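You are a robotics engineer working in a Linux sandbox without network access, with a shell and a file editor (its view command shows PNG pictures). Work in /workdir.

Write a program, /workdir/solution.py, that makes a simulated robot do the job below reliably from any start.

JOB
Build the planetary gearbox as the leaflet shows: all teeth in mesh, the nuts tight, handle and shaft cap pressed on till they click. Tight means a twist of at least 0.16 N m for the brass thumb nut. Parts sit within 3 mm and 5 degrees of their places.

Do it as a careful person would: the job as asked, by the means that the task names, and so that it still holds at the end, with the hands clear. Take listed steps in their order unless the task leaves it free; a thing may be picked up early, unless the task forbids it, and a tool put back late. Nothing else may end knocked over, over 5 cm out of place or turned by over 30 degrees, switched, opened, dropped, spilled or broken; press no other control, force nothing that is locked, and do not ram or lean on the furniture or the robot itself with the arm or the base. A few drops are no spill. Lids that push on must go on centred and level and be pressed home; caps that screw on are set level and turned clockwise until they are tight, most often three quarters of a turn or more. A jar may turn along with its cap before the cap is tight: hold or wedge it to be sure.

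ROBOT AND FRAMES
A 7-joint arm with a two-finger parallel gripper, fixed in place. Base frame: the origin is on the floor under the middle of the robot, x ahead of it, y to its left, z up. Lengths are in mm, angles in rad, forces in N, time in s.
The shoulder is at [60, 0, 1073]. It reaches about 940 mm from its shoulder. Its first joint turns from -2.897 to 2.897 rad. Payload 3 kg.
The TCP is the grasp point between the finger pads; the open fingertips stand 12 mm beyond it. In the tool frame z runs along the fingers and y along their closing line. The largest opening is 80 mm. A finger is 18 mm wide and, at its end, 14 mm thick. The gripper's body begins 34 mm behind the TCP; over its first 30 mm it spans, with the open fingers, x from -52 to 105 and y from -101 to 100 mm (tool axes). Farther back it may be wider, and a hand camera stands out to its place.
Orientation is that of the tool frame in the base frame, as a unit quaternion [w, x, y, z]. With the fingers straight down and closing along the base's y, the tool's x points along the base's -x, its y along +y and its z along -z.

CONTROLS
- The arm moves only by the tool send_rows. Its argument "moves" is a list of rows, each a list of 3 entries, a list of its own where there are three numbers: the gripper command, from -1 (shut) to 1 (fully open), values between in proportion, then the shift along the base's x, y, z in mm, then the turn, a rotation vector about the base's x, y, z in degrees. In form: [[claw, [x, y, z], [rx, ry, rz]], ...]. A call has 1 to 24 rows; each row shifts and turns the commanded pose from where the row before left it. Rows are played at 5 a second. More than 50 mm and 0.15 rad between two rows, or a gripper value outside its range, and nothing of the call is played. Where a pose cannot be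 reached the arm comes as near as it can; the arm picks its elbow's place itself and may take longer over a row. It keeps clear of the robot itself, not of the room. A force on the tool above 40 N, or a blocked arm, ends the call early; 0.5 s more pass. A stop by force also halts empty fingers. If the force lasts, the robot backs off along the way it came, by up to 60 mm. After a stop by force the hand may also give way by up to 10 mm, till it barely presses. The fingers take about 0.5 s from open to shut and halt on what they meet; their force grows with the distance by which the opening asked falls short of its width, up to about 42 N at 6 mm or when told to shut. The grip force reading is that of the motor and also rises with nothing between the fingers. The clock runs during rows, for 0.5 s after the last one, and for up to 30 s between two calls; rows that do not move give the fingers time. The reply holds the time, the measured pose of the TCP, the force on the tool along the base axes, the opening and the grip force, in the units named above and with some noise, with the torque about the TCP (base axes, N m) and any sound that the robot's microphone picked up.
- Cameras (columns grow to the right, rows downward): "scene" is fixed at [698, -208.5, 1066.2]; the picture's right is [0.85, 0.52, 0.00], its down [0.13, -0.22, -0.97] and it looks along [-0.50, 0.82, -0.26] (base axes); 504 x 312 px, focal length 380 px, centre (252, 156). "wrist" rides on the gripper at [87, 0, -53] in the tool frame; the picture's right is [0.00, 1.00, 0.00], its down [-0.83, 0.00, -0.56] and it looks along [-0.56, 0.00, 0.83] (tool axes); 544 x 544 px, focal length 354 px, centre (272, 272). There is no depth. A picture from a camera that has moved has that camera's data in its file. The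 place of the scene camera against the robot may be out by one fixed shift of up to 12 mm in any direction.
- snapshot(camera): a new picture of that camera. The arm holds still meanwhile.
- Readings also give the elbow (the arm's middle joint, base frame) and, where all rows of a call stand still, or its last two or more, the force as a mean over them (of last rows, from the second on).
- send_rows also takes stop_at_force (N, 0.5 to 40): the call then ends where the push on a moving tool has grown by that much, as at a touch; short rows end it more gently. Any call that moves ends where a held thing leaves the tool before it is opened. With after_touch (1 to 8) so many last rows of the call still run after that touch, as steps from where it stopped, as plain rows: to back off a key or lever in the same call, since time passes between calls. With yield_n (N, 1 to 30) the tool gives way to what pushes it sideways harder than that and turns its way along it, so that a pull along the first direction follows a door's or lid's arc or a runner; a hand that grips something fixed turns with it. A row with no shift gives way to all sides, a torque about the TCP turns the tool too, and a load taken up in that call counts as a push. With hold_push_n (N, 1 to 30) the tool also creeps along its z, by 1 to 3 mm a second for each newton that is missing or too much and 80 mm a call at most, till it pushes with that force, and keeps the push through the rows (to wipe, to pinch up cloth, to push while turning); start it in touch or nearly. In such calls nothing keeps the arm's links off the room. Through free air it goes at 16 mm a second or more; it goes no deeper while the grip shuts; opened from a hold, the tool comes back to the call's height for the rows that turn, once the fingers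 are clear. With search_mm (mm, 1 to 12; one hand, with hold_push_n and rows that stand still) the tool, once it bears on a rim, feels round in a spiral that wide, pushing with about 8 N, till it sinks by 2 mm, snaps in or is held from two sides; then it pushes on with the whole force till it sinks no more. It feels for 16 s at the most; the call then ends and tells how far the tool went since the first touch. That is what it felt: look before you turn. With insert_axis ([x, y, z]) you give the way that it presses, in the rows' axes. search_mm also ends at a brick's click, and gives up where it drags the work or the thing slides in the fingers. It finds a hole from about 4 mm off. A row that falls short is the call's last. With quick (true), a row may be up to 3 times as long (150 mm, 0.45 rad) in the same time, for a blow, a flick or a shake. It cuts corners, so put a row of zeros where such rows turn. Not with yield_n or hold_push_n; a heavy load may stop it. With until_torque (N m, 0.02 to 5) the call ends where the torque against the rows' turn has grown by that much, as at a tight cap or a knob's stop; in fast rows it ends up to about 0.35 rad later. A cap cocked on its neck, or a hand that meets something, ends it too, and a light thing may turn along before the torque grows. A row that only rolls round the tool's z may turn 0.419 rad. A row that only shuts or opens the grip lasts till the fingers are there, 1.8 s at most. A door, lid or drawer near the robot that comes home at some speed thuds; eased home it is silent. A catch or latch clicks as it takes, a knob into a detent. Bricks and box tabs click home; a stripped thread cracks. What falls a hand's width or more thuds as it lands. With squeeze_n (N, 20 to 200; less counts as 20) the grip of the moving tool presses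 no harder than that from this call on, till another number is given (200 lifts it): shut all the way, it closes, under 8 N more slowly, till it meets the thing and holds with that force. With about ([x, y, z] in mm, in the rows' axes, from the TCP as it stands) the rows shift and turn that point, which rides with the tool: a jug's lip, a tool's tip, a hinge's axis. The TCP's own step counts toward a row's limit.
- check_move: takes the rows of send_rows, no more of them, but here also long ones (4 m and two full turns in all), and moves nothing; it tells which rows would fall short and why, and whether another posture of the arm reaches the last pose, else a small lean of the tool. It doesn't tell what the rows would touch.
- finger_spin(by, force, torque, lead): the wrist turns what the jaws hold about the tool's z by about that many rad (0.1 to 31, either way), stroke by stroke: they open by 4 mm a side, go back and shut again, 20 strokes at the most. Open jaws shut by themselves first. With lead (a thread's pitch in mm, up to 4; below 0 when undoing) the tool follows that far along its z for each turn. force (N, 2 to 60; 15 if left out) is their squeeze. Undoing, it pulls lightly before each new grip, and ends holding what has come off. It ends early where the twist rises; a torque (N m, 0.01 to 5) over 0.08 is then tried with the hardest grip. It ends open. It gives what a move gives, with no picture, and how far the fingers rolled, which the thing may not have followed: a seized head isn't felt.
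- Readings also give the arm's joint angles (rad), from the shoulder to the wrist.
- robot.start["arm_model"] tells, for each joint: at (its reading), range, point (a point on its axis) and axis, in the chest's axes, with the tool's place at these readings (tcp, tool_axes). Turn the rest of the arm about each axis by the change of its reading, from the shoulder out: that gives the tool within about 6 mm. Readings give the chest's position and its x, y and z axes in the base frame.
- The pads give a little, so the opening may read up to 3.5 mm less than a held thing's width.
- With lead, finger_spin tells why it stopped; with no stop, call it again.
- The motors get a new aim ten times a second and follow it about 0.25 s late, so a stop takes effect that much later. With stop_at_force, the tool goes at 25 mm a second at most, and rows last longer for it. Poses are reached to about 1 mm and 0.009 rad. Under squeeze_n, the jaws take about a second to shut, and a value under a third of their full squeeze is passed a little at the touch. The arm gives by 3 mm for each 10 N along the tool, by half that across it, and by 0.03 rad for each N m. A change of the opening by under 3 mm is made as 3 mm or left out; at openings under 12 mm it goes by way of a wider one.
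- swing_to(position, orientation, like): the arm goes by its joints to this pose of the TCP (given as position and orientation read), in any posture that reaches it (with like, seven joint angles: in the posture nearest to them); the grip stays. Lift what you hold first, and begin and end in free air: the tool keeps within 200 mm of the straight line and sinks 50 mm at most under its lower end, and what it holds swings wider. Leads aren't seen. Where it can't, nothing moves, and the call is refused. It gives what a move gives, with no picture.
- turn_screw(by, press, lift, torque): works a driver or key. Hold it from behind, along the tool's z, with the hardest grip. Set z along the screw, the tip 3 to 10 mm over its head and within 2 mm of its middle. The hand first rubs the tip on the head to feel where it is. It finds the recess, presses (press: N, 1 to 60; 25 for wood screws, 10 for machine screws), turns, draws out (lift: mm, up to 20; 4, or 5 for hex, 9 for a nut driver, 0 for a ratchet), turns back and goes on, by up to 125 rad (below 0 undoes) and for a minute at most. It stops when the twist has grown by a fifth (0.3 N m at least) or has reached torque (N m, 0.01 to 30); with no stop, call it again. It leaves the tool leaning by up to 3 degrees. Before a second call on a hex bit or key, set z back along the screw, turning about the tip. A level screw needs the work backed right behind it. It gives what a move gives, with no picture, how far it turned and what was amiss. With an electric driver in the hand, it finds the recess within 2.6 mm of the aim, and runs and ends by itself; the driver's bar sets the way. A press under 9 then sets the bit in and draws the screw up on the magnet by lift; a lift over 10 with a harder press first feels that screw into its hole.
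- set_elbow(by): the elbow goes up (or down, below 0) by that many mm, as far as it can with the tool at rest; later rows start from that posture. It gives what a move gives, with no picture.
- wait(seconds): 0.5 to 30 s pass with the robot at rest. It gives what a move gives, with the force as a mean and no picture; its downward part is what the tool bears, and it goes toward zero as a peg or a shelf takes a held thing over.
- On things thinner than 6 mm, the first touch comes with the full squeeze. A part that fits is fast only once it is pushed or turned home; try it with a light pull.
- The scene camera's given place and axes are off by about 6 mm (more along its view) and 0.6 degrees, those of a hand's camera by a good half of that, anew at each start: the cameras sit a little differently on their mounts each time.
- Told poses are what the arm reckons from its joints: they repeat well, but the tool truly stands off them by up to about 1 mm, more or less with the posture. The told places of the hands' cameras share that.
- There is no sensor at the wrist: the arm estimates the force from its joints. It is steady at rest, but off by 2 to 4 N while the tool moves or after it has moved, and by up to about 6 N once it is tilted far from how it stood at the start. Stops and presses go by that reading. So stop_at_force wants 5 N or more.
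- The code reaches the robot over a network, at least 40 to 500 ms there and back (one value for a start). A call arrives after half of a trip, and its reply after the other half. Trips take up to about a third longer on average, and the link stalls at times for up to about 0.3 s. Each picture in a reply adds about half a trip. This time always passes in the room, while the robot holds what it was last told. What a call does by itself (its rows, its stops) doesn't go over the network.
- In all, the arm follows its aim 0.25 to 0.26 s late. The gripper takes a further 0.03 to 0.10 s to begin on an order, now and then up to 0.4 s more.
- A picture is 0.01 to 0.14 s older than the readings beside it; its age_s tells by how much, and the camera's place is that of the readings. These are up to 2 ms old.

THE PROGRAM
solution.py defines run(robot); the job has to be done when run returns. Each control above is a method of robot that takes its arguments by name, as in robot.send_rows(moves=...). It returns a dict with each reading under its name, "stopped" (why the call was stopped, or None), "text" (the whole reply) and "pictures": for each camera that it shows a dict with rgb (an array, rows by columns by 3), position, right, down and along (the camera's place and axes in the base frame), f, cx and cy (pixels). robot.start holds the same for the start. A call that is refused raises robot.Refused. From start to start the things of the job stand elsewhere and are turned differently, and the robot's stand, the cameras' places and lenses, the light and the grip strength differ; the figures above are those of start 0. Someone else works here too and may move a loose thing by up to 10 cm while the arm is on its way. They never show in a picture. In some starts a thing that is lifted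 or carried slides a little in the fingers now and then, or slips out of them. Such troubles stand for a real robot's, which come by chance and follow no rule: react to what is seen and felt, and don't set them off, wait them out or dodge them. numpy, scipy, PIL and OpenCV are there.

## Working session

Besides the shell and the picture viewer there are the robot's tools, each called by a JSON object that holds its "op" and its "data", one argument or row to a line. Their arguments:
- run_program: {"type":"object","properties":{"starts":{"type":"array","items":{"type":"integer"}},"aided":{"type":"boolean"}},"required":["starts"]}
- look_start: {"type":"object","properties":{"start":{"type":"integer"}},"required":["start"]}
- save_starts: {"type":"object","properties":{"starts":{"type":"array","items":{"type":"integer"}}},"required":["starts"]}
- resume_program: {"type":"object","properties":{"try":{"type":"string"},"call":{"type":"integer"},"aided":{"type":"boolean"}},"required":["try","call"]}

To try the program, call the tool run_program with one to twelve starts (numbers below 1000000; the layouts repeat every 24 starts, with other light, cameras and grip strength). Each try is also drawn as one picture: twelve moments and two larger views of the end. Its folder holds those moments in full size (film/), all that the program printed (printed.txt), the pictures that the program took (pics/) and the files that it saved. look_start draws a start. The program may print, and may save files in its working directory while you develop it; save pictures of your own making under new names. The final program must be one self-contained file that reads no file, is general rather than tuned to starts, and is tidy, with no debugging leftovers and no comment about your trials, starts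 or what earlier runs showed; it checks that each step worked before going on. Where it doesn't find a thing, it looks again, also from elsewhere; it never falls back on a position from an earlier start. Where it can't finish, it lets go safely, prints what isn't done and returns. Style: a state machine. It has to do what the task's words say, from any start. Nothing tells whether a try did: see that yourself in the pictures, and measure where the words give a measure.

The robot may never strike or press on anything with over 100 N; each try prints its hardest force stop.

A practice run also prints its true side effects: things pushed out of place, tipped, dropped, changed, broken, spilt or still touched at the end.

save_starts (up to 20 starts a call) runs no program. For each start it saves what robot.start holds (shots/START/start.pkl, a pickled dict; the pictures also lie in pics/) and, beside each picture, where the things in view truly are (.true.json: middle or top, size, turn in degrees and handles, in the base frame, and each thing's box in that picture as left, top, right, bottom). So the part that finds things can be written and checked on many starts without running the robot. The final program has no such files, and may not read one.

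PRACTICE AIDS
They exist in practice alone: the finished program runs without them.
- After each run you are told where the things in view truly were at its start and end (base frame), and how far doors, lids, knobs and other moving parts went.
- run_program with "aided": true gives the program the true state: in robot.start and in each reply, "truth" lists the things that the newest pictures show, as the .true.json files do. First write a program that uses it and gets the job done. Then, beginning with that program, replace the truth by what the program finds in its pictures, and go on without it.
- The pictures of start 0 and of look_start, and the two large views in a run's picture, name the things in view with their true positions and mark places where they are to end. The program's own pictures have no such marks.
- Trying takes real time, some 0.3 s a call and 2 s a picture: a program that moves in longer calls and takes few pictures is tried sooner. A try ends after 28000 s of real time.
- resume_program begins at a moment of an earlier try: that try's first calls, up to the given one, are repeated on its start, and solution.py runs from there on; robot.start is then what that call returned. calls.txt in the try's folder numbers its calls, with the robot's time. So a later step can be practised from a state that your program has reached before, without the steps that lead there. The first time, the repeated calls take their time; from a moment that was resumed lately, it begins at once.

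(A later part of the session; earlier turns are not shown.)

{"op": "run_program", "data": {
  "starts": [0,1,2,4,6,7]
}}

```text
start 0: the program ran to its end; ended at 304 s after 172 calls; force stops 1, the hardest at 53 N; side effects: none; picture: runs/022_start0/film.png
truly, at the start (base frame, mm): gearbox foot middle [340.0, 583.0, 783.0], turned -47.0 degrees; thrust collar middle [166.0, 706.0, 752.0], turned 135.0 degrees; planet carrier middle [249.0, 755.0, 760.0], turned -18.0 degrees; ring gear middle [111.0, 844.0, 755.0], turned -43.0 degrees; planet gear middle [-84.0, 781.0, 756.0], turned -99.0 degrees; planet gear middle [23.0, 661.0, 760.0], turned 8.0 degrees; planet bearing middle [76.0, 709.0, 755.0], turned -43.0 degrees; planet gear middle [74.0, 593.0, 760.0], turned 55.0 degrees; sun gear middle [497.0, 483.0, 773.0], turned -101.0 degrees; gearbox bridge middle [581.0, 397.0, 758.0], turned -45.0 degrees; spacer sleeve middle [374.0, 324.0, 755.0], turned -79.0 degrees; spacer sleeve middle [382.0, 375.0, 755.0], turned 143.0 degrees; spacer sleeve middle [473.0, 374.0, 755.0], turned -48.0 degrees; gearbox crank middle [509.0, 287.0, 760.0], turned -45.0 degrees; brass thumb nut middle [328.0, 392.0, 754.0], turned 154.0 degrees; brass thumb nut middle [467.0, 211.0, 754.0], turned 121.0 degrees
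truly, at the end (base frame, mm): gearbox foot middle [340.0, 583.0, 783.0], turned -47.0 degrees; thrust collar middle [340.0, 584.0, 756.0], turned 121.0 degrees; planet carrier middle [335.0, 578.0, 772.0], turned -45.0 degrees; ring gear middle [111.0, 844.0, 755.0], turned -43.0 degrees; planet gear middle [-84.0, 781.0, 756.0], turned -99.0 degrees; planet bearing middle [331.0, 618.0, 769.0], turned -76.0 degrees; planet gear middle [23.0, 661.0, 760.0], turned 8.0 degrees; planet bearing middle [314.0, 558.0, 769.0], turned -40.0 degrees; planet gear middle [74.0, 593.0, 760.0], turned 55.0 degrees; sun gear middle [497.0, 483.0, 773.0], turned -101.0 degrees; gearbox bridge middle [581.0, 397.0, 758.0], turned -45.0 degrees; spacer sleeve middle [374.0, 324.0, 755.0], turned -79.0 degrees; spacer sleeve middle [382.0, 375.0, 755.0], turned 143.0 degrees; spacer sleeve middle [473.0, 374.0, 755.0], turned -48.0 degrees; gearbox crank middle [509.0, 287.0, 760.0], turned -45.0 degrees; brass thumb nut middle [328.0, 392.0, 754.0], turned 154.0 degrees
Stopped: the hand cannot get at the bearing
Not fitted: bearing, bearing, ring, planet, planet, planet, sun, sleeve, sleeve, sleeve, bridge, nut, nut, nut, crank, cap, handle.

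start 1: the program ran to its end; ended at 223 s after 117 calls; force stops 0; side effects: none; picture: runs/022_start1/film.png
truly, at the start (base frame, mm): gearbox foot middle [412.0, 503.0, 783.0], turned 132.0 degrees; thrust collar middle [234.0, 615.0, 752.0], turned -61.0 degrees; planet carrier middle [300.0, 723.0, 766.0], turned 140.0 degrees; ring gear middle [183.0, 781.0, 755.0], turned -40.0 degrees; planet bearing middle [72.0, 716.0, 755.0], turned -40.0 degrees; planet gear middle [14.0, 666.0, 760.0], turned -46.0 degrees; planet bearing middle [114.0, 680.0, 755.0], turned -40.0 degrees; planet gear middle [91.0, 615.0, 760.0], turned -40.0 degrees; planet bearing middle [156.0, 645.0, 755.0], turned -40.0 degrees; planet gear middle [170.0, 508.0, 760.0], turned 8.0 degrees; sun gear middle [596.0, 467.0, 773.0], turned -92.0 degrees; gearbox bridge middle [661.0, 333.0, 758.0], turned -45.0 degrees; spacer sleeve middle [515.0, 433.0, 755.0], turned -32.0 degrees; spacer sleeve middle [444.0, 341.0, 755.0], turned -45.0 degrees; spacer sleeve middle [476.0, 296.0, 755.0], turned -17.0 degrees; gearbox crank middle [589.0, 224.0, 760.0], turned -45.0 degrees
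truly, at the end (base frame, mm): gearbox foot middle [412.0, 503.0, 783.0], turned 132.0 degrees; thrust collar middle [411.0, 502.0, 756.0], turned -74.0 degrees; planet carrier middle [385.0, 553.0, 784.0], turned -27.0 degrees; ring gear middle [183.0, 781.0, 755.0], turned -40.0 degrees; planet bearing middle [72.0, 716.0, 755.0], turned -40.0 degrees; planet gear middle [14.0, 666.0, 760.0], turned -46.0 degrees; planet bearing middle [114.0, 680.0, 755.0], turned -40.0 degrees; planet gear middle [91.0, 615.0, 760.0], turned -40.0 degrees; planet bearing middle [156.0, 645.0, 755.0], turned -40.0 degrees; planet gear middle [170.0, 508.0, 760.0], turned 8.0 degrees; sun gear middle [596.0, 467.0, 773.0], turned -92.0 degrees; gearbox bridge middle [661.0, 333.0, 758.0], turned -45.0 degrees; spacer sleeve middle [515.0, 433.0, 755.0], turned -32.0 degrees; spacer sleeve middle [444.0, 341.0, 755.0], turned -45.0 degrees; spacer sleeve middle [476.0, 296.0, 755.0], turned -17.0 degrees; gearbox crank middle [589.0, 224.0, 760.0], turned -45.0 degrees
Stopped: the arm does not get where it should
Not fitted: carrier, bearing, bearing, bearing, ring, planet, planet, planet, sun, sleeve, sleeve, sleeve, bridge, nut, nut, nut, crank, cap, handle.

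start 2: the program ran to its end; ended at 1172 s after 583 calls; force stops 0; side effects: none; picture: runs/022_start2/film.png
truly, at the start (base frame, mm): gearbox foot middle [656.0, 245.0, 783.0], turned -97.0 degrees; thrust collar middle [607.0, 454.0, 752.0], turned -3.0 degrees; planet carrier middle [725.0, 431.0, 760.0], turned 1.0 degrees; ring gear middle [679.0, 561.0, 755.0], turned -91.0 degrees; planet gear middle [493.0, 604.0, 760.0], turned -91.0 degrees; planet bearing middle [557.0, 552.0, 755.0], turned -91.0 degrees; planet gear middle [491.0, 529.0, 760.0], turned -91.0 degrees; planet bearing middle [555.0, 497.0, 755.0], turned -91.0 degrees; planet gear middle [486.0, 437.0, 760.0], turned -37.0 degrees; sun gear middle [709.0, 51.0, 773.0], turned 83.0 degrees; gearbox bridge middle [708.0, -78.0, 758.0], turned -90.0 degrees; spacer sleeve middle [544.0, -148.0, 755.0], turned 116.0 degrees; spacer sleeve middle [600.0, -147.0, 755.0], turned 27.0 degrees; spacer sleeve middle [642.0, 72.0, 755.0], turned 43.0 degrees; gearbox crank middle [575.0, -73.0, 760.0], turned -66.0 degrees; brass thumb nut middle [492.0, 14.0, 754.0], turned -105.0 degrees
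truly, at the end (base frame, mm): gearbox foot middle [656.0, 245.0, 783.0], turned -97.0 degrees; planet carrier middle [649.0, 246.0, 772.0], turned -100.0 degrees; ring gear middle [651.0, 237.0, 773.0], turned 143.0 degrees; planet gear middle [669.0, 211.0, 778.0], turned -76.0 degrees; planet gear middle [679.0, 273.0, 778.0], turned -137.0 degrees; planet gear middle [621.0, 251.0, 778.0], turned -77.0 degrees; sun gear middle [656.0, 245.0, 790.0], turned 100.0 degrees; gearbox bridge middle [674.0, 243.0, 798.0], turned -97.0 degrees; spacer sleeve middle [628.0, 313.0, 787.0], turned 149.0 degrees; spacer sleeve middle [730.0, 236.0, 787.0], turned 90.0 degrees; spacer sleeve middle [612.0, 186.0, 787.0], turned 65.0 degrees; gearbox crank middle [660.0, 248.0, 822.0], turned 41.0 degrees; brass thumb nut middle [492.0, 14.0, 754.0], turned -105.0 degrees; brass thumb nut middle [589.0, 33.0, 754.0], turned 25.0 degrees; brass thumb nut middle [628.0, 313.0, 808.0], turned 102.0 degrees; crank handle middle [691.0, 274.0, 815.0], turned 46.0 degrees
Stopped: the hand cannot get at the handle
Not fitted: handle.
Not made sure of: the cap is down, but was not felt or heard to be fast

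start 4: the program ran to its end; ended at 629 s after 389 calls; force stops 0; side effects: none; picture: runs/022_start4/film.png
truly, at the start (base frame, mm): gearbox foot middle [402.0, 515.0, 783.0], turned -45.0 degrees; thrust collar middle [134.0, 571.0, 752.0], turned -155.0 degrees; planet carrier middle [291.0, 628.0, 760.0], turned -106.0 degrees; ring gear middle [203.0, 765.0, 755.0], turned -45.0 degrees; planet bearing middle [87.0, 709.0, 755.0], turned -45.0 degrees; planet gear middle [45.0, 660.0, 760.0], turned -45.0 degrees; planet bearing middle [126.0, 670.0, 755.0], turned -45.0 degrees; planet gear middle [98.0, 607.0, 760.0], turned -45.0 degrees; planet bearing middle [165.0, 631.0, 755.0], turned -45.0 degrees; planet gear middle [165.0, 524.0, 760.0], turned -93.0 degrees; sun gear middle [575.0, 417.0, 773.0], turned 10.0 degrees; gearbox bridge middle [670.0, 336.0, 758.0], turned -45.0 degrees; spacer sleeve middle [496.0, 388.0, 755.0], turned -122.0 degrees; spacer sleeve middle [558.0, 250.0, 755.0], turned -48.0 degrees; spacer sleeve middle [534.0, 354.0, 755.0], turned 56.0 degrees; gearbox crank middle [395.0, 312.0, 760.0], turned 179.0 degrees
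truly, at the end (base frame, mm): gearbox foot middle [402.0, 515.0, 783.0], turned -45.0 degrees; thrust collar middle [402.0, 515.0, 756.0], turned 173.0 degrees; planet carrier middle [397.0, 507.0, 772.0], turned -30.0 degrees; ring gear middle [204.0, 765.0, 755.0], turned -45.0 degrees; planet bearing middle [383.0, 483.0, 764.0], turned -28.0 degrees; planet gear middle [45.0, 660.0, 760.0], turned -45.0 degrees; planet bearing middle [383.0, 482.0, 771.0], turned -28.0 degrees; planet gear middle [98.0, 607.0, 760.0], turned -45.0 degrees; planet bearing middle [383.0, 545.0, 775.0], turned -53.0 degrees; planet gear middle [165.0, 524.0, 760.0], turned -93.0 degrees; sun gear middle [575.0, 417.0, 773.0], turned 10.0 degrees; gearbox bridge middle [670.0, 336.0, 758.0], turned -45.0 degrees; spacer sleeve middle [496.0, 388.0, 755.0], turned -122.0 degrees; spacer sleeve middle [558.0, 250.0, 755.0], turned -48.0 degrees; spacer sleeve middle [534.0, 354.0, 755.0], turned 56.0 degrees; gearbox crank middle [395.0, 312.0, 760.0], turned 179.0 degrees
Stopped: bearing: it does not go home
Not fitted: bearing, bearing, ring, planet, planet, planet, sun, sleeve, sleeve, sleeve, bridge, nut, nut, nut, crank, cap, handle.

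start 6: the program ran to its end; ended at 1181 s after 674 calls; force stops 0; side effects: none; picture: runs/022_start6/film.png
truly, at the start (base frame, mm): gearbox foot middle [366.0, 479.0, 783.0], turned -45.0 degrees; thrust collar middle [194.0, 537.0, 752.0], turned -116.0 degrees; planet carrier middle [243.0, 617.0, 760.0], turned 161.0 degrees; ring gear middle [142.0, 763.0, 755.0], turned 37.0 degrees; planet bearing middle [52.0, 674.0, 755.0], turned -45.0 degrees; planet gear middle [-11.0, 715.0, 752.0], turned 173.0 degrees; planet bearing middle [91.0, 635.0, 755.0], turned -45.0 degrees; planet gear middle [1.0, 585.0, 760.0], turned 119.0 degrees; planet bearing middle [129.0, 596.0, 755.0], turned -45.0 degrees; planet gear middle [102.0, 498.0, 760.0], turned 141.0 degrees; sun gear middle [526.0, 385.0, 773.0], turned 24.0 degrees; gearbox bridge middle [616.0, 291.0, 758.0], turned -45.0 degrees; spacer sleeve middle [420.0, 273.0, 755.0], turned -29.0 degrees; spacer sleeve middle [447.0, 355.0, 755.0], turned 116.0 degrees; spacer sleeve middle [434.0, 313.0, 755.0], turned 120.0 degrees; gearbox crank middle [544.0, 181.0, 760.0], turned -45.0 degrees
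truly, at the end (base frame, mm): gearbox foot middle [366.0, 479.0, 783.0], turned -45.0 degrees; planet carrier middle [364.0, 486.0, 772.0], turned -162.0 degrees; ring gear middle [373.0, 485.0, 773.0], turned -45.0 degrees; planet gear middle [355.0, 513.0, 778.0], turned 145.0 degrees; planet gear middle [342.0, 453.0, 778.0], turned 55.0 degrees; planet gear middle [401.0, 471.0, 778.0], turned -5.0 degrees; sun gear middle [366.0, 479.0, 790.0], turned 56.0 degrees; gearbox bridge middle [379.0, 492.0, 798.0], turned -45.0 degrees; spacer sleeve middle [294.0, 498.0, 787.0], turned 162.0 degrees; spacer sleeve middle [419.0, 532.0, 787.0], turned 120.0 degrees; gearbox crank middle [366.0, 479.0, 816.0], turned 56.0 degrees; brass thumb nut middle [419.0, 532.0, 808.0], turned 80.0 degrees; brass thumb nut middle [416.0, 218.0, 754.0], turned -45.0 degrees; brass thumb nut middle [455.0, 179.0, 754.0], turned -45.0 degrees; crank handle middle [388.0, 512.0, 826.0], turned -4.0 degrees; shaft cap middle [366.0, 479.0, 824.0], turned 135.0 degrees
All parts of the gearbox are fitted.
Not made sure of: the cap is down, but was not felt or heard to be fast
Not made sure of: the handle is down, but was not felt or heard to be fast

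start 7: the program ran to its end; ended at 814 s after 406 calls; force stops 2, the hardest at 40 N; side effects: none; picture: runs/022_start7/film.png
truly, at the start (base frame, mm): gearbox foot middle [418.0, 595.0, 783.0], turned -39.0 degrees; thrust collar middle [225.0, 663.0, 752.0], turned -176.0 degrees; planet carrier middle [281.0, 753.0, 760.0], turned -69.0 degrees; ring gear middle [162.0, 842.0, 755.0], turned -37.0 degrees; planet gear middle [-8.0, 771.0, 757.0], turned 72.0 degrees; planet gear middle [79.0, 671.0, 760.0], turned -37.0 degrees; planet bearing middle [142.0, 705.0, 755.0], turned -37.0 degrees; planet gear middle [139.0, 626.0, 760.0], turned -37.0 degrees; sun gear middle [576.0, 547.0, 773.0], turned -177.0 degrees; gearbox bridge middle [652.0, 397.0, 758.0], turned -45.0 degrees; spacer sleeve middle [411.0, 357.0, 755.0], turned -53.0 degrees; spacer sleeve middle [488.0, 464.0, 755.0], turned 118.0 degrees; spacer sleeve middle [520.0, 354.0, 755.0], turned -45.0 degrees; gearbox crank middle [596.0, 307.0, 760.0], turned 140.0 degrees; brass thumb nut middle [495.0, 410.0, 754.0], turned -139.0 degrees; brass thumb nut middle [535.0, 433.0, 754.0], turned -77.0 degrees
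truly, at the end (base frame, mm): gearbox foot middle [419.0, 595.0, 783.0], turned -39.0 degrees; planet carrier middle [414.0, 589.0, 772.0], turned -46.0 degrees; ring gear middle [422.0, 586.0, 773.0], turned -159.0 degrees; planet gear middle [191.0, 632.0, 760.0], turned 54.0 degrees; planet gear middle [454.0, 584.0, 778.0], turned -100.0 degrees; planet gear middle [394.0, 570.0, 778.0], turned -72.0 degrees; sun gear middle [576.0, 547.0, 773.0], turned -177.0 degrees; gearbox bridge middle [652.0, 397.0, 758.0], turned -45.0 degrees; spacer sleeve middle [411.0, 357.0, 755.0], turned -53.0 degrees; spacer sleeve middle [488.0, 464.0, 755.0], turned 118.0 degrees; spacer sleeve middle [520.0, 354.0, 755.0], turned -45.0 degrees; gearbox crank middle [596.0, 307.0, 760.0], turned 140.0 degrees; brass thumb nut middle [495.0, 410.0, 754.0], turned -139.0 degrees; brass thumb nut middle [535.0, 433.0, 754.0], turned -77.0 degrees; brass thumb nut middle [437.0, 430.0, 754.0], turned -110.0 degrees; crank handle middle [523.0, 294.0, 757.0], turned -144.0 degrees
Stopped: planet: the gearbox cannot be made out
Not fitted: planet, sun, sleeve, sleeve, sleeve, bridge, nut, nut, nut, crank, cap, handle.
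```

```bash
cd /workdir; ls; ls dev; wc -l dev/m*.py; tail -5 mon.txt; ls runs | tail -20
```

```text
dev
dev_bak021
pics
runs
shots
solution.py
start0
build.py
cal0.pkl
ck.py
colstat.py
core.py
devhead.py
fit0.pkl
label.py
labels.pkl
lg.py
lib0.py
m1_geometry.py
m2_shape.py
m3_parts.py
m4_vision.py
m4b_search.py
m4c_clutter.py
m5_arm.py
m6_plan.py
m7_job.py
mon.sh
mont.py
rv.py
shapefit.py
t1.py
t10.py
t11.py
t12.py
t13.py
t14.py
t15.py
t16.py
t17.py
t18.py
t19.py
t2.py
t3.py
t4.py
t5.py
t6.py
t7.py
t8.py
t9.py
x1.py
x2.py
x3.py
x4.py
x5.py
x6.py
x7.py
    99 dev/m1_geometry.py
   125 dev/m2_shape.py
   138 dev/m3_parts.py
   275 dev/m4_vision.py
   132 dev/m4b_search.py
    84 dev/m4c_clutter.py
   138 dev/m5_arm.py
   227 dev/m6_plan.py
   978 dev/m7_job.py
     6 dev/mont.py
  2202 total
009_start5
010_start3
011_start3
012_start3
013_start3
014_start3
015_start3
016_start3
017_start3
018_start3
019_start3
020_start3
021_start3
021_start5
022_start0
022_start1
022_start2
022_start4
022_start6
022_start7
```

```bash
cd /workdir; cat dev/m7_job.py
```

```text
# ----------------------------------------------------------------------------------------------
# The job, as a state machine: each state is a method that returns the next one.
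# ----------------------------------------------------------------------------------------------

SURE, LIKELY = 0.5, 0.36
NUT_TWIST, NUT_TURNS, PITCH = 0.25, 6, 1.0
PRESSED = {BEARING: 12, CAP: 0, HANDLE: 0}  # the push fits, and the opening of the fingers that press them home
SNUG = (*PRESSED, NUT)  # the parts that have to meet their seat within a millimetre


class Dropped(Exception):
    """The part has left the fingers."""


class Stuck(Exception):
    """The job cannot go on."""


class Part:
    """A loose part, and the grasps that have failed on it."""

    def __init__(self, kind, pose):
        self.kind, self.pose = kind, pose
        self.failed, self.ends_known = [], kind.shape not in (CAP, HANDLE)

    @property
    def middle(self):
        return apply(self.pose, self.kind.shape.middle)


class Job:
    def __init__(self, robot):
        self.robot, self.arm = robot, Arm(robot)
        self.box = self.room = None
        self.loose = []
        self.part = self.grasp = self.width = None  # the part in work, the tool's pose on it and its width there
        self.held = self.taken = None  # the part's pose in the tool frame, as last seen and as it was gripped
        self.last_held = self.last_seen = None
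        self.views, self.turned = [], 0  # the pictures of the seat, and the turn that the carrier is to be given
        self.seated_tool, self.drop = None, 0.0  # the tool's pose with the part seated, and how far the hand stays above it
        self.started = self.fastened = self.hexagon_seen = False
        self.setbacks = self.misses = 0
        self.doubts = []

    def run(self):
        state = self.find_foot
        state = getattr(self, "first", state)  # dev
        while state:
            checkpoint(self, state)  # dev
            note("=====", state.__name__, self.box and self.box.done < len(self.box.steps) and self.box.step.kind.name, self.arm.reply["clock"], "call", CALLS[0])  # dev
            try:
                state = state()
            except Dropped:
                note("DROPPED")  # dev
                self.held, self.last_seen = None, self.arm.pose[:3, 3]
                state = self.search
            except (Stuck, self.robot.Refused) as reason:
                print("Stopped:", reason)
                state = self.withdraw if state != self.withdraw else self.report

    # --- States: finding things ---------------------------------------------------------------

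    def find_foot(self):
        """Finds the foot, from the scene picture or by looking round, and calibrates the hand camera on it."""
        arm = self.arm
        sight_fingers(arm.camera, [View(self.robot.start["pictures"]["wrist"], arm.camera, arm.gap)])
        scene = View(self.robot.start["pictures"]["scene"], Camera(), None)
        places = [foot[:3, 3] for foot in self.feet_in(scene, arm.shoulder, 900, 30)[:2]]
        for place in places + [arm.around(640, bearing, TABLE) for bearing in (45, 0, 90, -45, 135, -90)]:
            self.go(self.over(place, 220, 0, -10, 70))
            view = arm.look()
            for foot in self.feet_in(view, place, 330, 9)[:2]:
                foot, _ = best_of(FOOT, [foot @ turn("z", a) for a in range(-60, 60, 3)], grid(4, 1), [view])
                foot, share = fit(FOOT, foot, [view], [4, 4, 2, 0.5, 0.5, 3])
                if share > SURE:
                    self.box = Gearbox(level(foot))
                    return self.survey
        raise Stuck("the foot was not found")

    def survey(self):
        """Looks at the foot from four sides and over the table on both sides of it."""
        arm, centre = self.arm, self.box.foot[:3, 3]
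        close = []
        for roll, opening in ((150, 60), (70, 25), (-70, 45), (0, 80)):
            arm.opening = opening
            self.go(self.over(centre, 160, roll, 0, 10))
            close.append(arm.look())
        sight_fingers(arm.camera, close)
        self.box.foot = calibrate(arm.camera, close, self.box.foot)
        rim = apply(self.box.foot, [polar(r, a) for r in (98, 104) for a in range(0, 360, 6)])
        arm.camera.white = np.median(np.vstack([v.read(v.project(rim[v.shows(rim)])) for v in close]), 0)
        views = self.sweep(((-110, -15, (-130, -260, -380)), (20, -5, (-320, -170, 0, 170, 320, 440)), (-110, -15, (370, 250, 130))))
        self.box = Gearbox(calibrate(arm.camera, close + [v for v in views if v.shows(centre)], self.box.foot))
        note("FOOT", self.box.foot[:3, 3], yaw_of(self.box.foot), "mount", difference(arm.camera.mount, NOMINAL_MOUNT), arm.camera.white)  # dev
        self.room = Surroundings(close + views, self.box.foot)
        for kind in KINDS.values():
            self.detect(kind, views, centre, 560, [self.room.table + BOARD + min(0.6 * kind.shape.top, 16)])
        return self.choose

    def search(self):
        """Looks for a part that was dropped or moved: first where it was last seen, then all over the table."""
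        self.setback("it cannot be found")
        self.started = self.fastened = False
        arm, kind, centre = self.arm, self.box.step.kind, self.last_seen
        self.loose = [part for part in self.loose if part is not self.part]
        arm.opening = 80
        views = []
        for radius, stands in ((150, ((150, -50, 0, 30), (190, 40, -15, 40), (150, 0, -15, 110))),
                               (240, ((200, -80, 0, 0), (200, 80, 0, 0), (220, 0, -20, 160)))):
            for height, roll, lean, back in stands if centre is not None else ():
                self.go(self.over(centre, height, roll, lean, back))
                views.append(arm.look())
            if views:
                self.locate_gearbox(views)
                if self.detect(kind, views, centre, radius, self.room.table + np.arange(8, 90, 12), True):
                    return self.choose
        for rows in (((-110, -15, (-380, -260, -130, 130, 250, 370)), (20, -5, (440, 320, 170, 0, -170, -320))),
                     ((-190, -15, (-480, -330, -180, 0, 180, 330, 480)), (-40, -5, (580, 500, -450, -540)))):
            views += self.sweep(rows)
            self.locate_gearbox(views)
            if self.detect(kind, views, self.box.foot[:3, 3], 660, self.room.table + np.array([8, 20, 40]), True):
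                return self.choose
        raise Stuck(f"no {kind.name} was found")

    # --- States: taking a part ----------------------------------------------------------------

    def choose(self):
        """Picks the loose part for the next step, and a grasp that suits its seat too."""
        box, shape = self.box, self.box.step.kind.shape
        if box.done == len(box.steps):
            return self.inspect
        parts = [part for part in self.loose if part.kind is box.step.kind]
        for part in parts:
            if not self.started and (self.is_started(part.pose) or self.is_seated(part.pose)):
                self.loose.remove(part)
                if shape not in SNUG:
                    return self.finish(part.pose)
                self.part, self.started = part, True
        if self.started:
            return self.regrip if shape is NUT else self.press
        if not parts:
            self.part = self.last_seen = None
            return self.search
        fallen = [part for part in parts if apart(part.pose, box.foot) < 88]
        if shape in (BEARING, RING) and not fallen:
            self.turned = self.carrier_turn()
            if self.turned or np.linalg.norm(box.tip) > 2:
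                return self.steer
        if shape is CRANK and not self.hexagon_seen:
            return self.sight_hexagon
        plans = [(plan, part) for part in fallen or parts for plan in [self.plan(part)] if plan]
        if plans:
            (_, self.grasp, self.width), self.part = min(plans, key=lambda item: item[0][0])
            return self.approach if self.part.ends_known else self.tell_ends
        self.turned = self.freeing_turn(fallen[0]) if fallen and shape is BEARING else 0
        if self.turned:
            return self.steer
        if not any(part.failed for part in parts):
            raise Stuck(f"the hand cannot get at the {parts[0].kind.name}")
        for part in parts:
            part.failed = []
        return self.choose

    def sight_hexagon(self):
        """Measures the turn of the sun's hexagon, which the crank will hide."""
        arm, box, views = self.arm, self.box, []
        arm.opening = 80
        for roll in (60, -30):
            self.go(self.over(box.foot[:3, 3], 135, roll, 0, 0))
            views.append(arm.look())
        self.locate_gearbox(views)
        self.hexagon_seen = box.measure_hexagon(views)
        if not self.hexagon_seen:
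            self.setback("the sun's hexagon cannot be made out")
        return self.choose

    def tell_ends(self):
        """Finds out at which end of the cap or the handle the hole is."""
        arm, part = self.arm, self.part
        shape, ends = part.kind.shape, {}
        arm.opening = 80
        for height, outward in ((shape.top, 1), (0, -1)):
            normal = outward * part.pose[:3, 2]
            stands = [self.aimed(part.middle, 135, yaw, lean) for yaw in range(0, 360, 15) for lean in (0, -15)]
            stands = [(unit(apply(tool, NOMINAL_MOUNT[:3, 3]) - part.middle) @ normal - abs(arm.posture(tool)[3]) / 2000, tool)
                      for tool in stands if self.reaches(tool) and overlap(tool, hand_boxes(80), self.obstacles(), 8) < -5]
            facing, tool = max(stands, key=lambda stand: stand[0], default=(0, None))
            if facing > 0.35:
                self.go(tool)
                view = arm.look()
                if not self.resight(view):
                    return self.search
                if part.pose[:3, 2] @ normal * outward < 0.9:
                    self.setback("it keeps moving")
                    return self.choose
                ends[outward] = hollowness(view, part.pose, height)
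        note("ENDS", ends)  # dev
        if ends.get(1, 0.2) > ends.get(-1, 0.2):
            part.pose = tidied(part.kind, part.pose @ shift(2 * shape.middle) @ turn("x", 180))
        part.ends_known = True
        return self.choose

    def approach(self):
        """Looks at the part from above, comes down round it and looks again. A round part is first seen from the side."""
        arm, part = self.arm, self.part
        kind, before, hover = part.kind, part.pose, shift(0, 0, 48) @ self.grasp
        arm.opening = min(80, self.width + 34)
        self.go(hover if kind.period else self.rolled(hover))
        views = [arm.look()]
        if not self.resight(views[0]):
            return self.search
        change = difference(part.pose, before)
        if np.linalg.norm(change[:3]) > 7 or np.linalg.norm(swing(part.pose[:3, 2], before[:3, 2])) > 9:
            self.setback("it keeps moving")
            return self.choose
        arm.opening = min(80, self.width + 13)
        if not kind.period:
            self.go(hover)
        arm.trim(shift(0, 0, 32) @ self.grasp_now(before))
        if arm.trim(shift(0, 0, 5) @ self.grasp_now(before), 4, stop_at_force=8):
            views.append(arm.look())
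            tilt = 0.4 if tilt_of(part.pose) < 2 else 3
            spin = 3 if kind.period or tilt > 1 else 0.01
            part.pose, share = fit(kind.shape, part.pose, views, [3, 3, 3, tilt, tilt, spin], self.neighbours(part), 7)
            note("DOWN", difference(part.pose, before), share, part.pose[:3, 3]); mark(views[1], "down", [(kind.shape, part.pose)])  # dev
            if share < LIKELY - 0.06:
                self.last_seen = part.middle
                arm.rise(40)
                return self.search
            grasp = self.grasp_now(before)
            if arm.trim(grasp, 2.5, stop_at_force=8) or arm.pose[2, 3] - grasp[2, 3] < 1.5:
                self.grasp = grasp
                return self.take
        self.setback("the fingers meet something on their way to it")
        part.failed.append(self.grasp)
        arm.rise(40)
        return self.choose

    def take(self):
        """Shuts the fingers on the part, which centres it between them, and lifts it."""
        arm, part = self.arm, self.part
        held = shift(0, -(inverse(arm.pose) @ self.grasp)[1, 3], 0) @ inverse(arm.pose) @ part.pose
        arm.grip(0)
        if not -5 < arm.gap - self.width < 3:
            part.failed.append(self.grasp)
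            self.last_seen = part.middle
            arm.grip(self.width + 13)
            arm.rise(40)
            return self.search
        self.held = self.taken = held
        self.loose.remove(part)
        self.misses = 0
        arm.rise(14, 4)
        self.check_grip()
        return self.carry

    # --- States: putting it in its place ------------------------------------------------------

    def carry(self):
        """Takes the part to above its seat, clear of the gearbox wherever that may stand. A snug seat is first seen from the side."""
        step, place = self.box.step, self.placing(self.held, self.width)
        if not place:
            return self.set_down
        self.seated_tool, self.views = self.box.seat(step, place[1]) @ inverse(self.held), []
        above = shift(0, 0, 94 - step.height) @ self.seated_tool
        self.go(self.rolled(above) if step.kind.shape in SNUG else above)
        return self.align

    def align(self):
        """Measures the seat and the held part in one picture, and brings the part just over the seat."""
        arm, box, step = self.arm, self.box, self.box.step
        view, snug = arm.look(), step.kind.shape in SNUG
        view.load = [(step.kind.shape, view.tool @ self.held)]
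        self.views = self.views[:snug] + [view]
        if not box.measure(self.views):
            self.setback("the gearbox cannot be made out")
            self.refind_gearbox()
            return self.carry
        if not self.resight_held(view):
            self.setback("it does not sit well in the fingers")
            return self.set_down
        mark(view, "align", box.bodies() + [(step.kind.shape, view.tool @ self.held)])  # dev
        place = self.placing(self.held, self.width, self.seated_tool)
        if not place:
            return self.set_down
        _, twist, self.drop = place
        self.seated_tool = box.seat(step, twist) @ inverse(self.held)
        offset = difference(arm.pose, self.seated_tool)
        note("OFFSET", offset, "drop", self.drop)  # dev
        far = np.linalg.norm(offset[:2]) > 8 or np.linalg.norm(offset[3:]) > 10
        if far:
            if not snug or len(self.views) > 1:
                self.setback("its seat keeps moving")
            self.go(shift(0, 0, 94 - step.height) @ self.seated_tool)
        if self.left() > step.depth + 22:
            arm.trim(shift(0, 0, self.left() - 3) @ self.seated_tool)
            clear = arm.trim(shift(0, 0, step.depth + 7) @ self.seated_tool, 5, stop_at_force=10)
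< truncated lines 300-713 >
...return np.vstack([cloud(bodies), self.room.points])

    def reaches(self, tool, spare=3):
        length, roll = self.arm.slack(tool)
        return length > spare and roll > 14

    def strain(self, tool):
        """A cost for poses that lean, or are near the end of the arm's reach or of the wrist's roll."""
        length, roll = self.arm.slack(tool)
        return (0.25 * tilt_of(tool @ FINGERS_DOWN) + 0.7 * max(0, 18 - length) + 0.2 * max(0, 40 - roll)
                + 0.02 * abs(self.arm.posture(tool)[3]))

    def plan(self, part):
        """The cheapest grasp on a part, as cost, pose of the tool and width."""
        points, own = self.obstacles(part), apply(part.pose, part.kind.shape.cloud)
        points = points[np.abs(points[:, :2] - part.middle[:2]).max(1) < 300]
        options = [(self.strain(tool), tool, width) for tool, width in grasps(part.kind, part.pose)
                   if self.reaches(tool) and self.reaches(shift(0, 0, 60) @ tool)
                   and all(np.linalg.norm(difference(tool, failed) / [9, 9, 9, 25, 25, 25]) > 1 for failed in part.failed)]
        best, weighed = None, 0
        for cost, tool, width in sorted(options, key=lambda option: option[0]):
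            if best and (cost > best[0] or weighed > 40):
                break
            boxes = hand_boxes(width + 13)
            margin = next((m for m in (9, 5, 2) if overlap(tool, boxes, points, m) < 0), None)
            if margin and underside(tool, BODY_BOXES) > self.room.table + BOARD and overlap(tool, BODY_BOXES, own, 2) < 0:
                held = inverse(tool) @ part.pose
                onward = self.placing(held, width) or self.resting(held, width, part.middle, part)
                weighed += part.kind.period > 0 or tilt_of(part.pose) > 25 or 8
                if onward and (not best or cost + 9 - margin + onward[0] < best[0]):
                    best = cost + 9 - margin + onward[0], tool, width
        note("PLAN", part.kind.name, best and (round(best[0], 1), self.arm.posture(best[1])))  # dev
        return best

    def placing(self, held, width, near=None):
        """The cheapest way to seat a held part, as cost, twist and the height from which it has to slide down."""
        box, step = self.box, self.box.step
        points = np.vstack([cloud(box.bodies()[:1 if step.kind.shape is BEARING else None]), self.room.leaflet])
        boxes, options = hand_boxes(width + (10 if step.kind.shape in PRESSED else 6)), []
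        for twist, cost in box.twists():
            if near is not None and not step.kind.period:
                twist += wrap(yaw_of(inverse(box.seat(step)) @ near @ held), 15)
            tool = box.seat(step, twist) @ inverse(held)
            if tool[2, 2] < (-0.997 if step.kind.shape is NUT else -0.84) and self.reaches(tool, 0) and self.reaches(shift(0, 0, 70) @ tool, 0):
                if step.kind.shape is NUT:
                    cost += 0.1 * abs(self.arm.posture(tool)[3] - 75)
                if near is not None:
                    cost += 12 * (np.linalg.norm(difference(tool, near)[3:]) > 8)
                options.append((cost + self.strain(tool), twist, tool))
        best = None
        for cost, twist, tool in sorted(options, key=lambda option: option[0]):
            if best and cost > best[0]:
                break
            if step.kind.shape is BEARING:
                tool = box.motion(box.pressed_tip()) @ shift(0, 0, 6) @ tool
                cost += self.strain(tool) if self.reaches(tool, 6) else np.inf
            drop = max(0.0, overlap(tool, boxes, points, 3 if near is None else 2))
            cost += drop + 0.2 * max(0.0, overlap(tool, boxes, points, 7) - drop)
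            if drop < (step.depth - 9 if step.depth > 20 else 0.5) and cost < (best[0] if best else np.inf):
                best = cost, twist, drop
        return best

    def pressing(self, near=None, turned=0):
        """The cheapest way to press the next part home, as cost and the tool's pose on the seated part."""
        box, step = self.box, self.box.step
        shape = step.kind.shape
        points = np.vstack([cloud([body for body in box.bodies() if body[0] not in (CARRIER, BEARING)]), self.room.leaflet])
        options = []
        for yaw in range(0, 360, 10):
            touch = hand([0, 0, shape.top + FINGERTIP], yaw)
            tool = box.motion(box.pressed_tip(), turned) @ box.seat(step) @ touch
            if self.reaches(tool, 8) and self.reaches(shift(0, 0, 60) @ tool):
                away = 0 if near is None else abs(self.arm.posture(tool)[3] - self.arm.posture(near)[3])
                options.append((self.strain(tool) + 0.05 * away, touch, tool))
        for cost, touch, tool in sorted(options, key=lambda option: option[0]):
            if overlap(tool, hand_boxes(PRESSED[shape] + 2), points, 4) < -2:
                return cost, touch
        return None

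    def carrier_turn(self):
        """How far to turn the carrier: so that the next bearing can be pressed on, and at last as the leaflet shows it."""
        if self.box.step.kind.shape is not BEARING:
            turned = round(wrap(60 - self.box.angle, 120))
            return turned if abs(turned) > 8 and self.setbacks < 3 else 0
        best = None
        for turned in sorted(range(-180, 180, 15), key=abs):
            cost = 0.05 * abs(turned) + 4 * (turned != 0)
            plan = self.pressing(None, turned) if not best or cost + 3 < best[0] else None
            if plan and (not best or cost + plan[0] < best[0]):
                best = cost + plan[0], turned
        if not best:
            raise Stuck("the hand cannot press a bearing onto the carrier")
        return best[1]

    def freeing_turn(self, part):
        """How far to turn the carrier so that the hand gets at a part that has fallen under it."""
        angle = self.box.angle
        for turned in (25, -25, 50, -50):
            self.box.angle = angle + turned
            plan, self.box.angle = self.plan(part), angle
            if plan:
                return turned
        return 0

    def steering(self, turned):
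        """The best pose of the tool on the carrier, with a free pin between the fingers, to level and turn it from."""
        box, options = self.box, []
        points = np.vstack([cloud([(FOOT, box.foot)] + [(part.kind.shape, part.pose) for part in self.loose]), self.room.leaflet])
        motions = [np.eye(4)] + [box.motion(0 * UP, angle) for angle in np.linspace(0, turned, 7)]
        for angle, yaw, lean in itertools.product(THIRDS, (0, 180, 25, -25, 155, 205), (0, 10, -10)):
            on_pin = turn("z", angle) @ hand([PIN_RADIUS, 0, 16.5], yaw, lean) @ shift(0, 0, -FINGERTIP)
            tools = [motion @ box.seat(box.carrier) @ on_pin for motion in motions]
            rolls = [self.arm.posture(tool)[3] for tool in tools]
            if all(self.reaches(tool) for tool in tools) and np.abs(np.diff(rolls)).max() < 90:
                busy = 50 * (box.step.kind.shape is BEARING and angle == box.step.angle and self.started)
                options.append((max(map(self.strain, tools)) + 4 * (yaw % 180 > 0) + 0.2 * abs(lean) + busy, on_pin, tools))
        for _, on_pin, tools in sorted(options, key=lambda option: option[0]):
            if all(overlap(tool, hand_boxes(18), points, 3) < 0 for tool in tools):
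                return on_pin
        raise Stuck("the hand cannot get at the carrier")

    def resting(self, held, width, near, part=None):
        """The cheapest way to put a held part down on a board, as cost and pose of the tool."""
        arm, room, kind = self.arm, self.room, (part or self.part).kind
        points = np.vstack([self.obstacles(part), room.boards + 2.5 * UP])
        tall = points[points[:, 2] > room.table + BOARD + 1]
        costs = (np.linalg.norm(room.spots[:, :2] - near[:2], axis=1) + 2 * np.abs(np.linalg.norm(room.spots[:, :2] - arm.shoulder[:2], axis=1) - 560)
                 - 4 * np.minimum(room.room, kind.shape.radius + 25))
        spots = []
        for spot in room.spots[np.argsort(costs)]:
            if all(apart(spot, other) > 50 for other in spots) and np.linalg.norm(tall[:, :2] - spot[:2], axis=1).min() > kind.shape.radius + 22:
                spots.append(spot)
                if len(spots) == 3:
                    break
        options = []
        for spot, lean in itertools.product(spots, (0, 8, -8, 15, -15, 20, 24, -22, -30, -38, -45)):
            tilt = tilt_of(tidied(kind, hand(spot, 0, lean) @ held))
            for roll in range(-90, 181, 45):
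                tool = hand(spot, arm.bearing(spot) + roll, lean)
                middle = apply(tool @ held, kind.shape.middle)
                tool = shift(*(spot - middle)[:2], spot[2] - lowest(kind.shape, tool @ held)) @ tool
                options.append((tilt + 0.3 * self.strain(tool), tool))
        best = None
        for cost, tool in sorted(options, key=lambda option: option[0]):
            if best and cost > best[0]:
                break
            if self.reaches(tool) and self.reaches(shift(0, 0, 60) @ tool):
                drop = max(0.0, overlap(tool, hand_boxes(width + 13), points, 3), room.table + BOARD + 1 - underside(tool, hand_boxes(20)))
                if drop < 8 and (not best or cost + 2 * drop < best[0]):
                    best = cost + 2 * drop, shift(0, 0, drop) @ tool
        return best and (best[0] + 80, best[1])

    def free_roll(self, tool, opening, limit):
        """How far toward a limit the tool can roll from a pose, within the wrist's range and clear of everything."""
        points, boxes, sign = self.obstacles(), hand_boxes(opening), np.sign(limit)
        points = points[np.linalg.norm(points[:, :2] - tool[:2, 3], axis=1) > 14]
        spare = 150 + sign * (self.arm.posture(tool)[3] - 45)
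        angles = sign * np.linspace(0, np.clip(spare, 0, abs(limit)), 16)
        return float(next((a for a, b in zip(angles, angles[1:]) if overlap(tool @ turn("z", b), boxes, points, 3) > -1), angles[-1]))

    def rolled(self, tool):
        """The same pose rolled by up to a quarter turn, for a look from the side."""
        now = self.arm.posture(self.arm.pose)[3] - self.arm.posture(tool)[3]
        angles = [self.free_roll(tool, max(self.arm.opening, self.width) + 8, limit) for limit in (80, -80)]
        angle = max(angles, key=lambda a: abs(a) - 0.1 * abs(a + now))
        return tool @ turn("z", angle)

    def grasp_now(self, before):
        """The planned grasp, carried along from the part's earlier pose to its present one."""
        return self.part.pose @ inverse(before) @ self.grasp

    def over(self, point, height, roll, lean, back):
        """A pose for looking at a point, at a height over the table and short of the point."""
        arm = self.arm
        bearing = arm.bearing(point)
        return arm.within_reach(hand(arm.around(max(arm.range(point) - back, 380), bearing, TABLE + height), bearing + roll, lean))

    @staticmethod
    def aimed(point, distance, yaw, lean):
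        """The pose of the tool whose camera looks straight at a point."""
        return hand(point, yaw, lean) @ shift(-apply(NOMINAL_MOUNT, [0, 0, distance]))

    # --- Moving -------------------------------------------------------------------------------

    def go(self, goal):
        """Travels to a pose, as low as the hand and what it holds stay well clear of everything."""
        arm = self.arm
        for _ in range(3):
            route = arm.route(arm.aim, goal)
            rises = np.array([self.headroom(tool) for tool in route])
            heights = ndimage.maximum_filter1d(np.array([tool[2, 3] for tool in route]) + rises, 3)
            corners = [arm.within_reach(shift(0, 0, max(0, height - tool[2, 3])) @ tool, 0) for tool, height in zip(route, heights)]
            if apart(arm.aim, goal) < 3 and len(route) == 2:
                corners = []
            arrived = arm.follow(corners + [goal])
            self.check_grip()
            if arrived:
                return
            arm.rise(30, 10)
        raise Stuck("the arm does not get where it should")

    def headroom(self, tool):
        """How far a pose on the way has to be raised."""
        if not self.room:
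            return 0.0
        boxes = hand_boxes(max(self.arm.gap, self.arm.opening))
        if self.held is not None:
            boxes = np.vstack([boxes, box_round(self.part.kind.shape, self.held)])
        floor = self.room.table + BOARD + 8 + max([24] + [part.kind.shape.top for part in self.loose])
        if apart(tool, self.box.foot) < 105 + (self.part.kind.shape.radius * 2 if self.held is not None else 45):
            floor = self.room.table + 94
        return max(0.0, floor - underside(tool, boxes), overlap(tool, boxes, self.obstacles(), 12) + 6)

    def sweep(self, rows):
        """Takes pictures along arcs round the shoulder, each given by range, lean and lengths from the foot."""
        arm, centre, views = self.arm, self.box.foot[:3, 3], []
        for beyond, lean, lengths in rows:
            distance = np.clip(arm.range(centre) + beyond, 380, 770)
            for length in lengths:
                bearing = arm.bearing(centre) + np.degrees(length / distance)
                self.go(arm.within_reach(hand(arm.around(distance, bearing, TABLE + 220), bearing, lean)))
                views.append(arm.look())
        return views

    def left(self):
        """How far the tool still is above the pose in which the part is seated."""
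        return self.arm.pose[2, 3] - self.seated_tool[2, 3]

    def descend(self, height, stride, force):
        if self.left() > height + 0.3:
            self.arm.trim(shift(0, 0, height) @ self.seated_tool, stride, stop_at_force=force)
            self.check_grip()

    def rock(self, tip):
        """Moves the tool along with the carrier, from its present tip to another."""
        arm, box = self.arm, self.box
        if np.linalg.norm(tip - box.tip) > 0.5:
            arm.play([box.motion(between) @ arm.aim for between in np.linspace(box.tip, tip, 7)[1:]])
            box.tip = tip

    def put_down(self, tool):
        arm = self.arm
        self.go(shift(0, 0, 12) @ tool)
        arm.trim(shift(0, 0, -1) @ tool, 2, stop_at_force=6)
        self.held = None
        arm.grip(self.width + 13)
        arm.rise(45, 10)

    def check_grip(self):
        if self.held is not None:
            self.last_held = self.held
            if self.arm.gap < min(self.width - 7, 10) or "left the tool" in (self.arm.reply["stopped"] or ""):
                raise Dropped

    def listen(self, reply):
        self.fastened |= self.box.step.kind.shape is not BEARING and "click" in reply["text"]

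    def setback(self, reason):
        self.setbacks += 1
        note("SETBACK", reason)  # dev
        if self.setbacks > 14:
            raise Stuck(f"{self.box.step.kind.name}: {reason}")


def run(robot):
    Job(robot).run()
```

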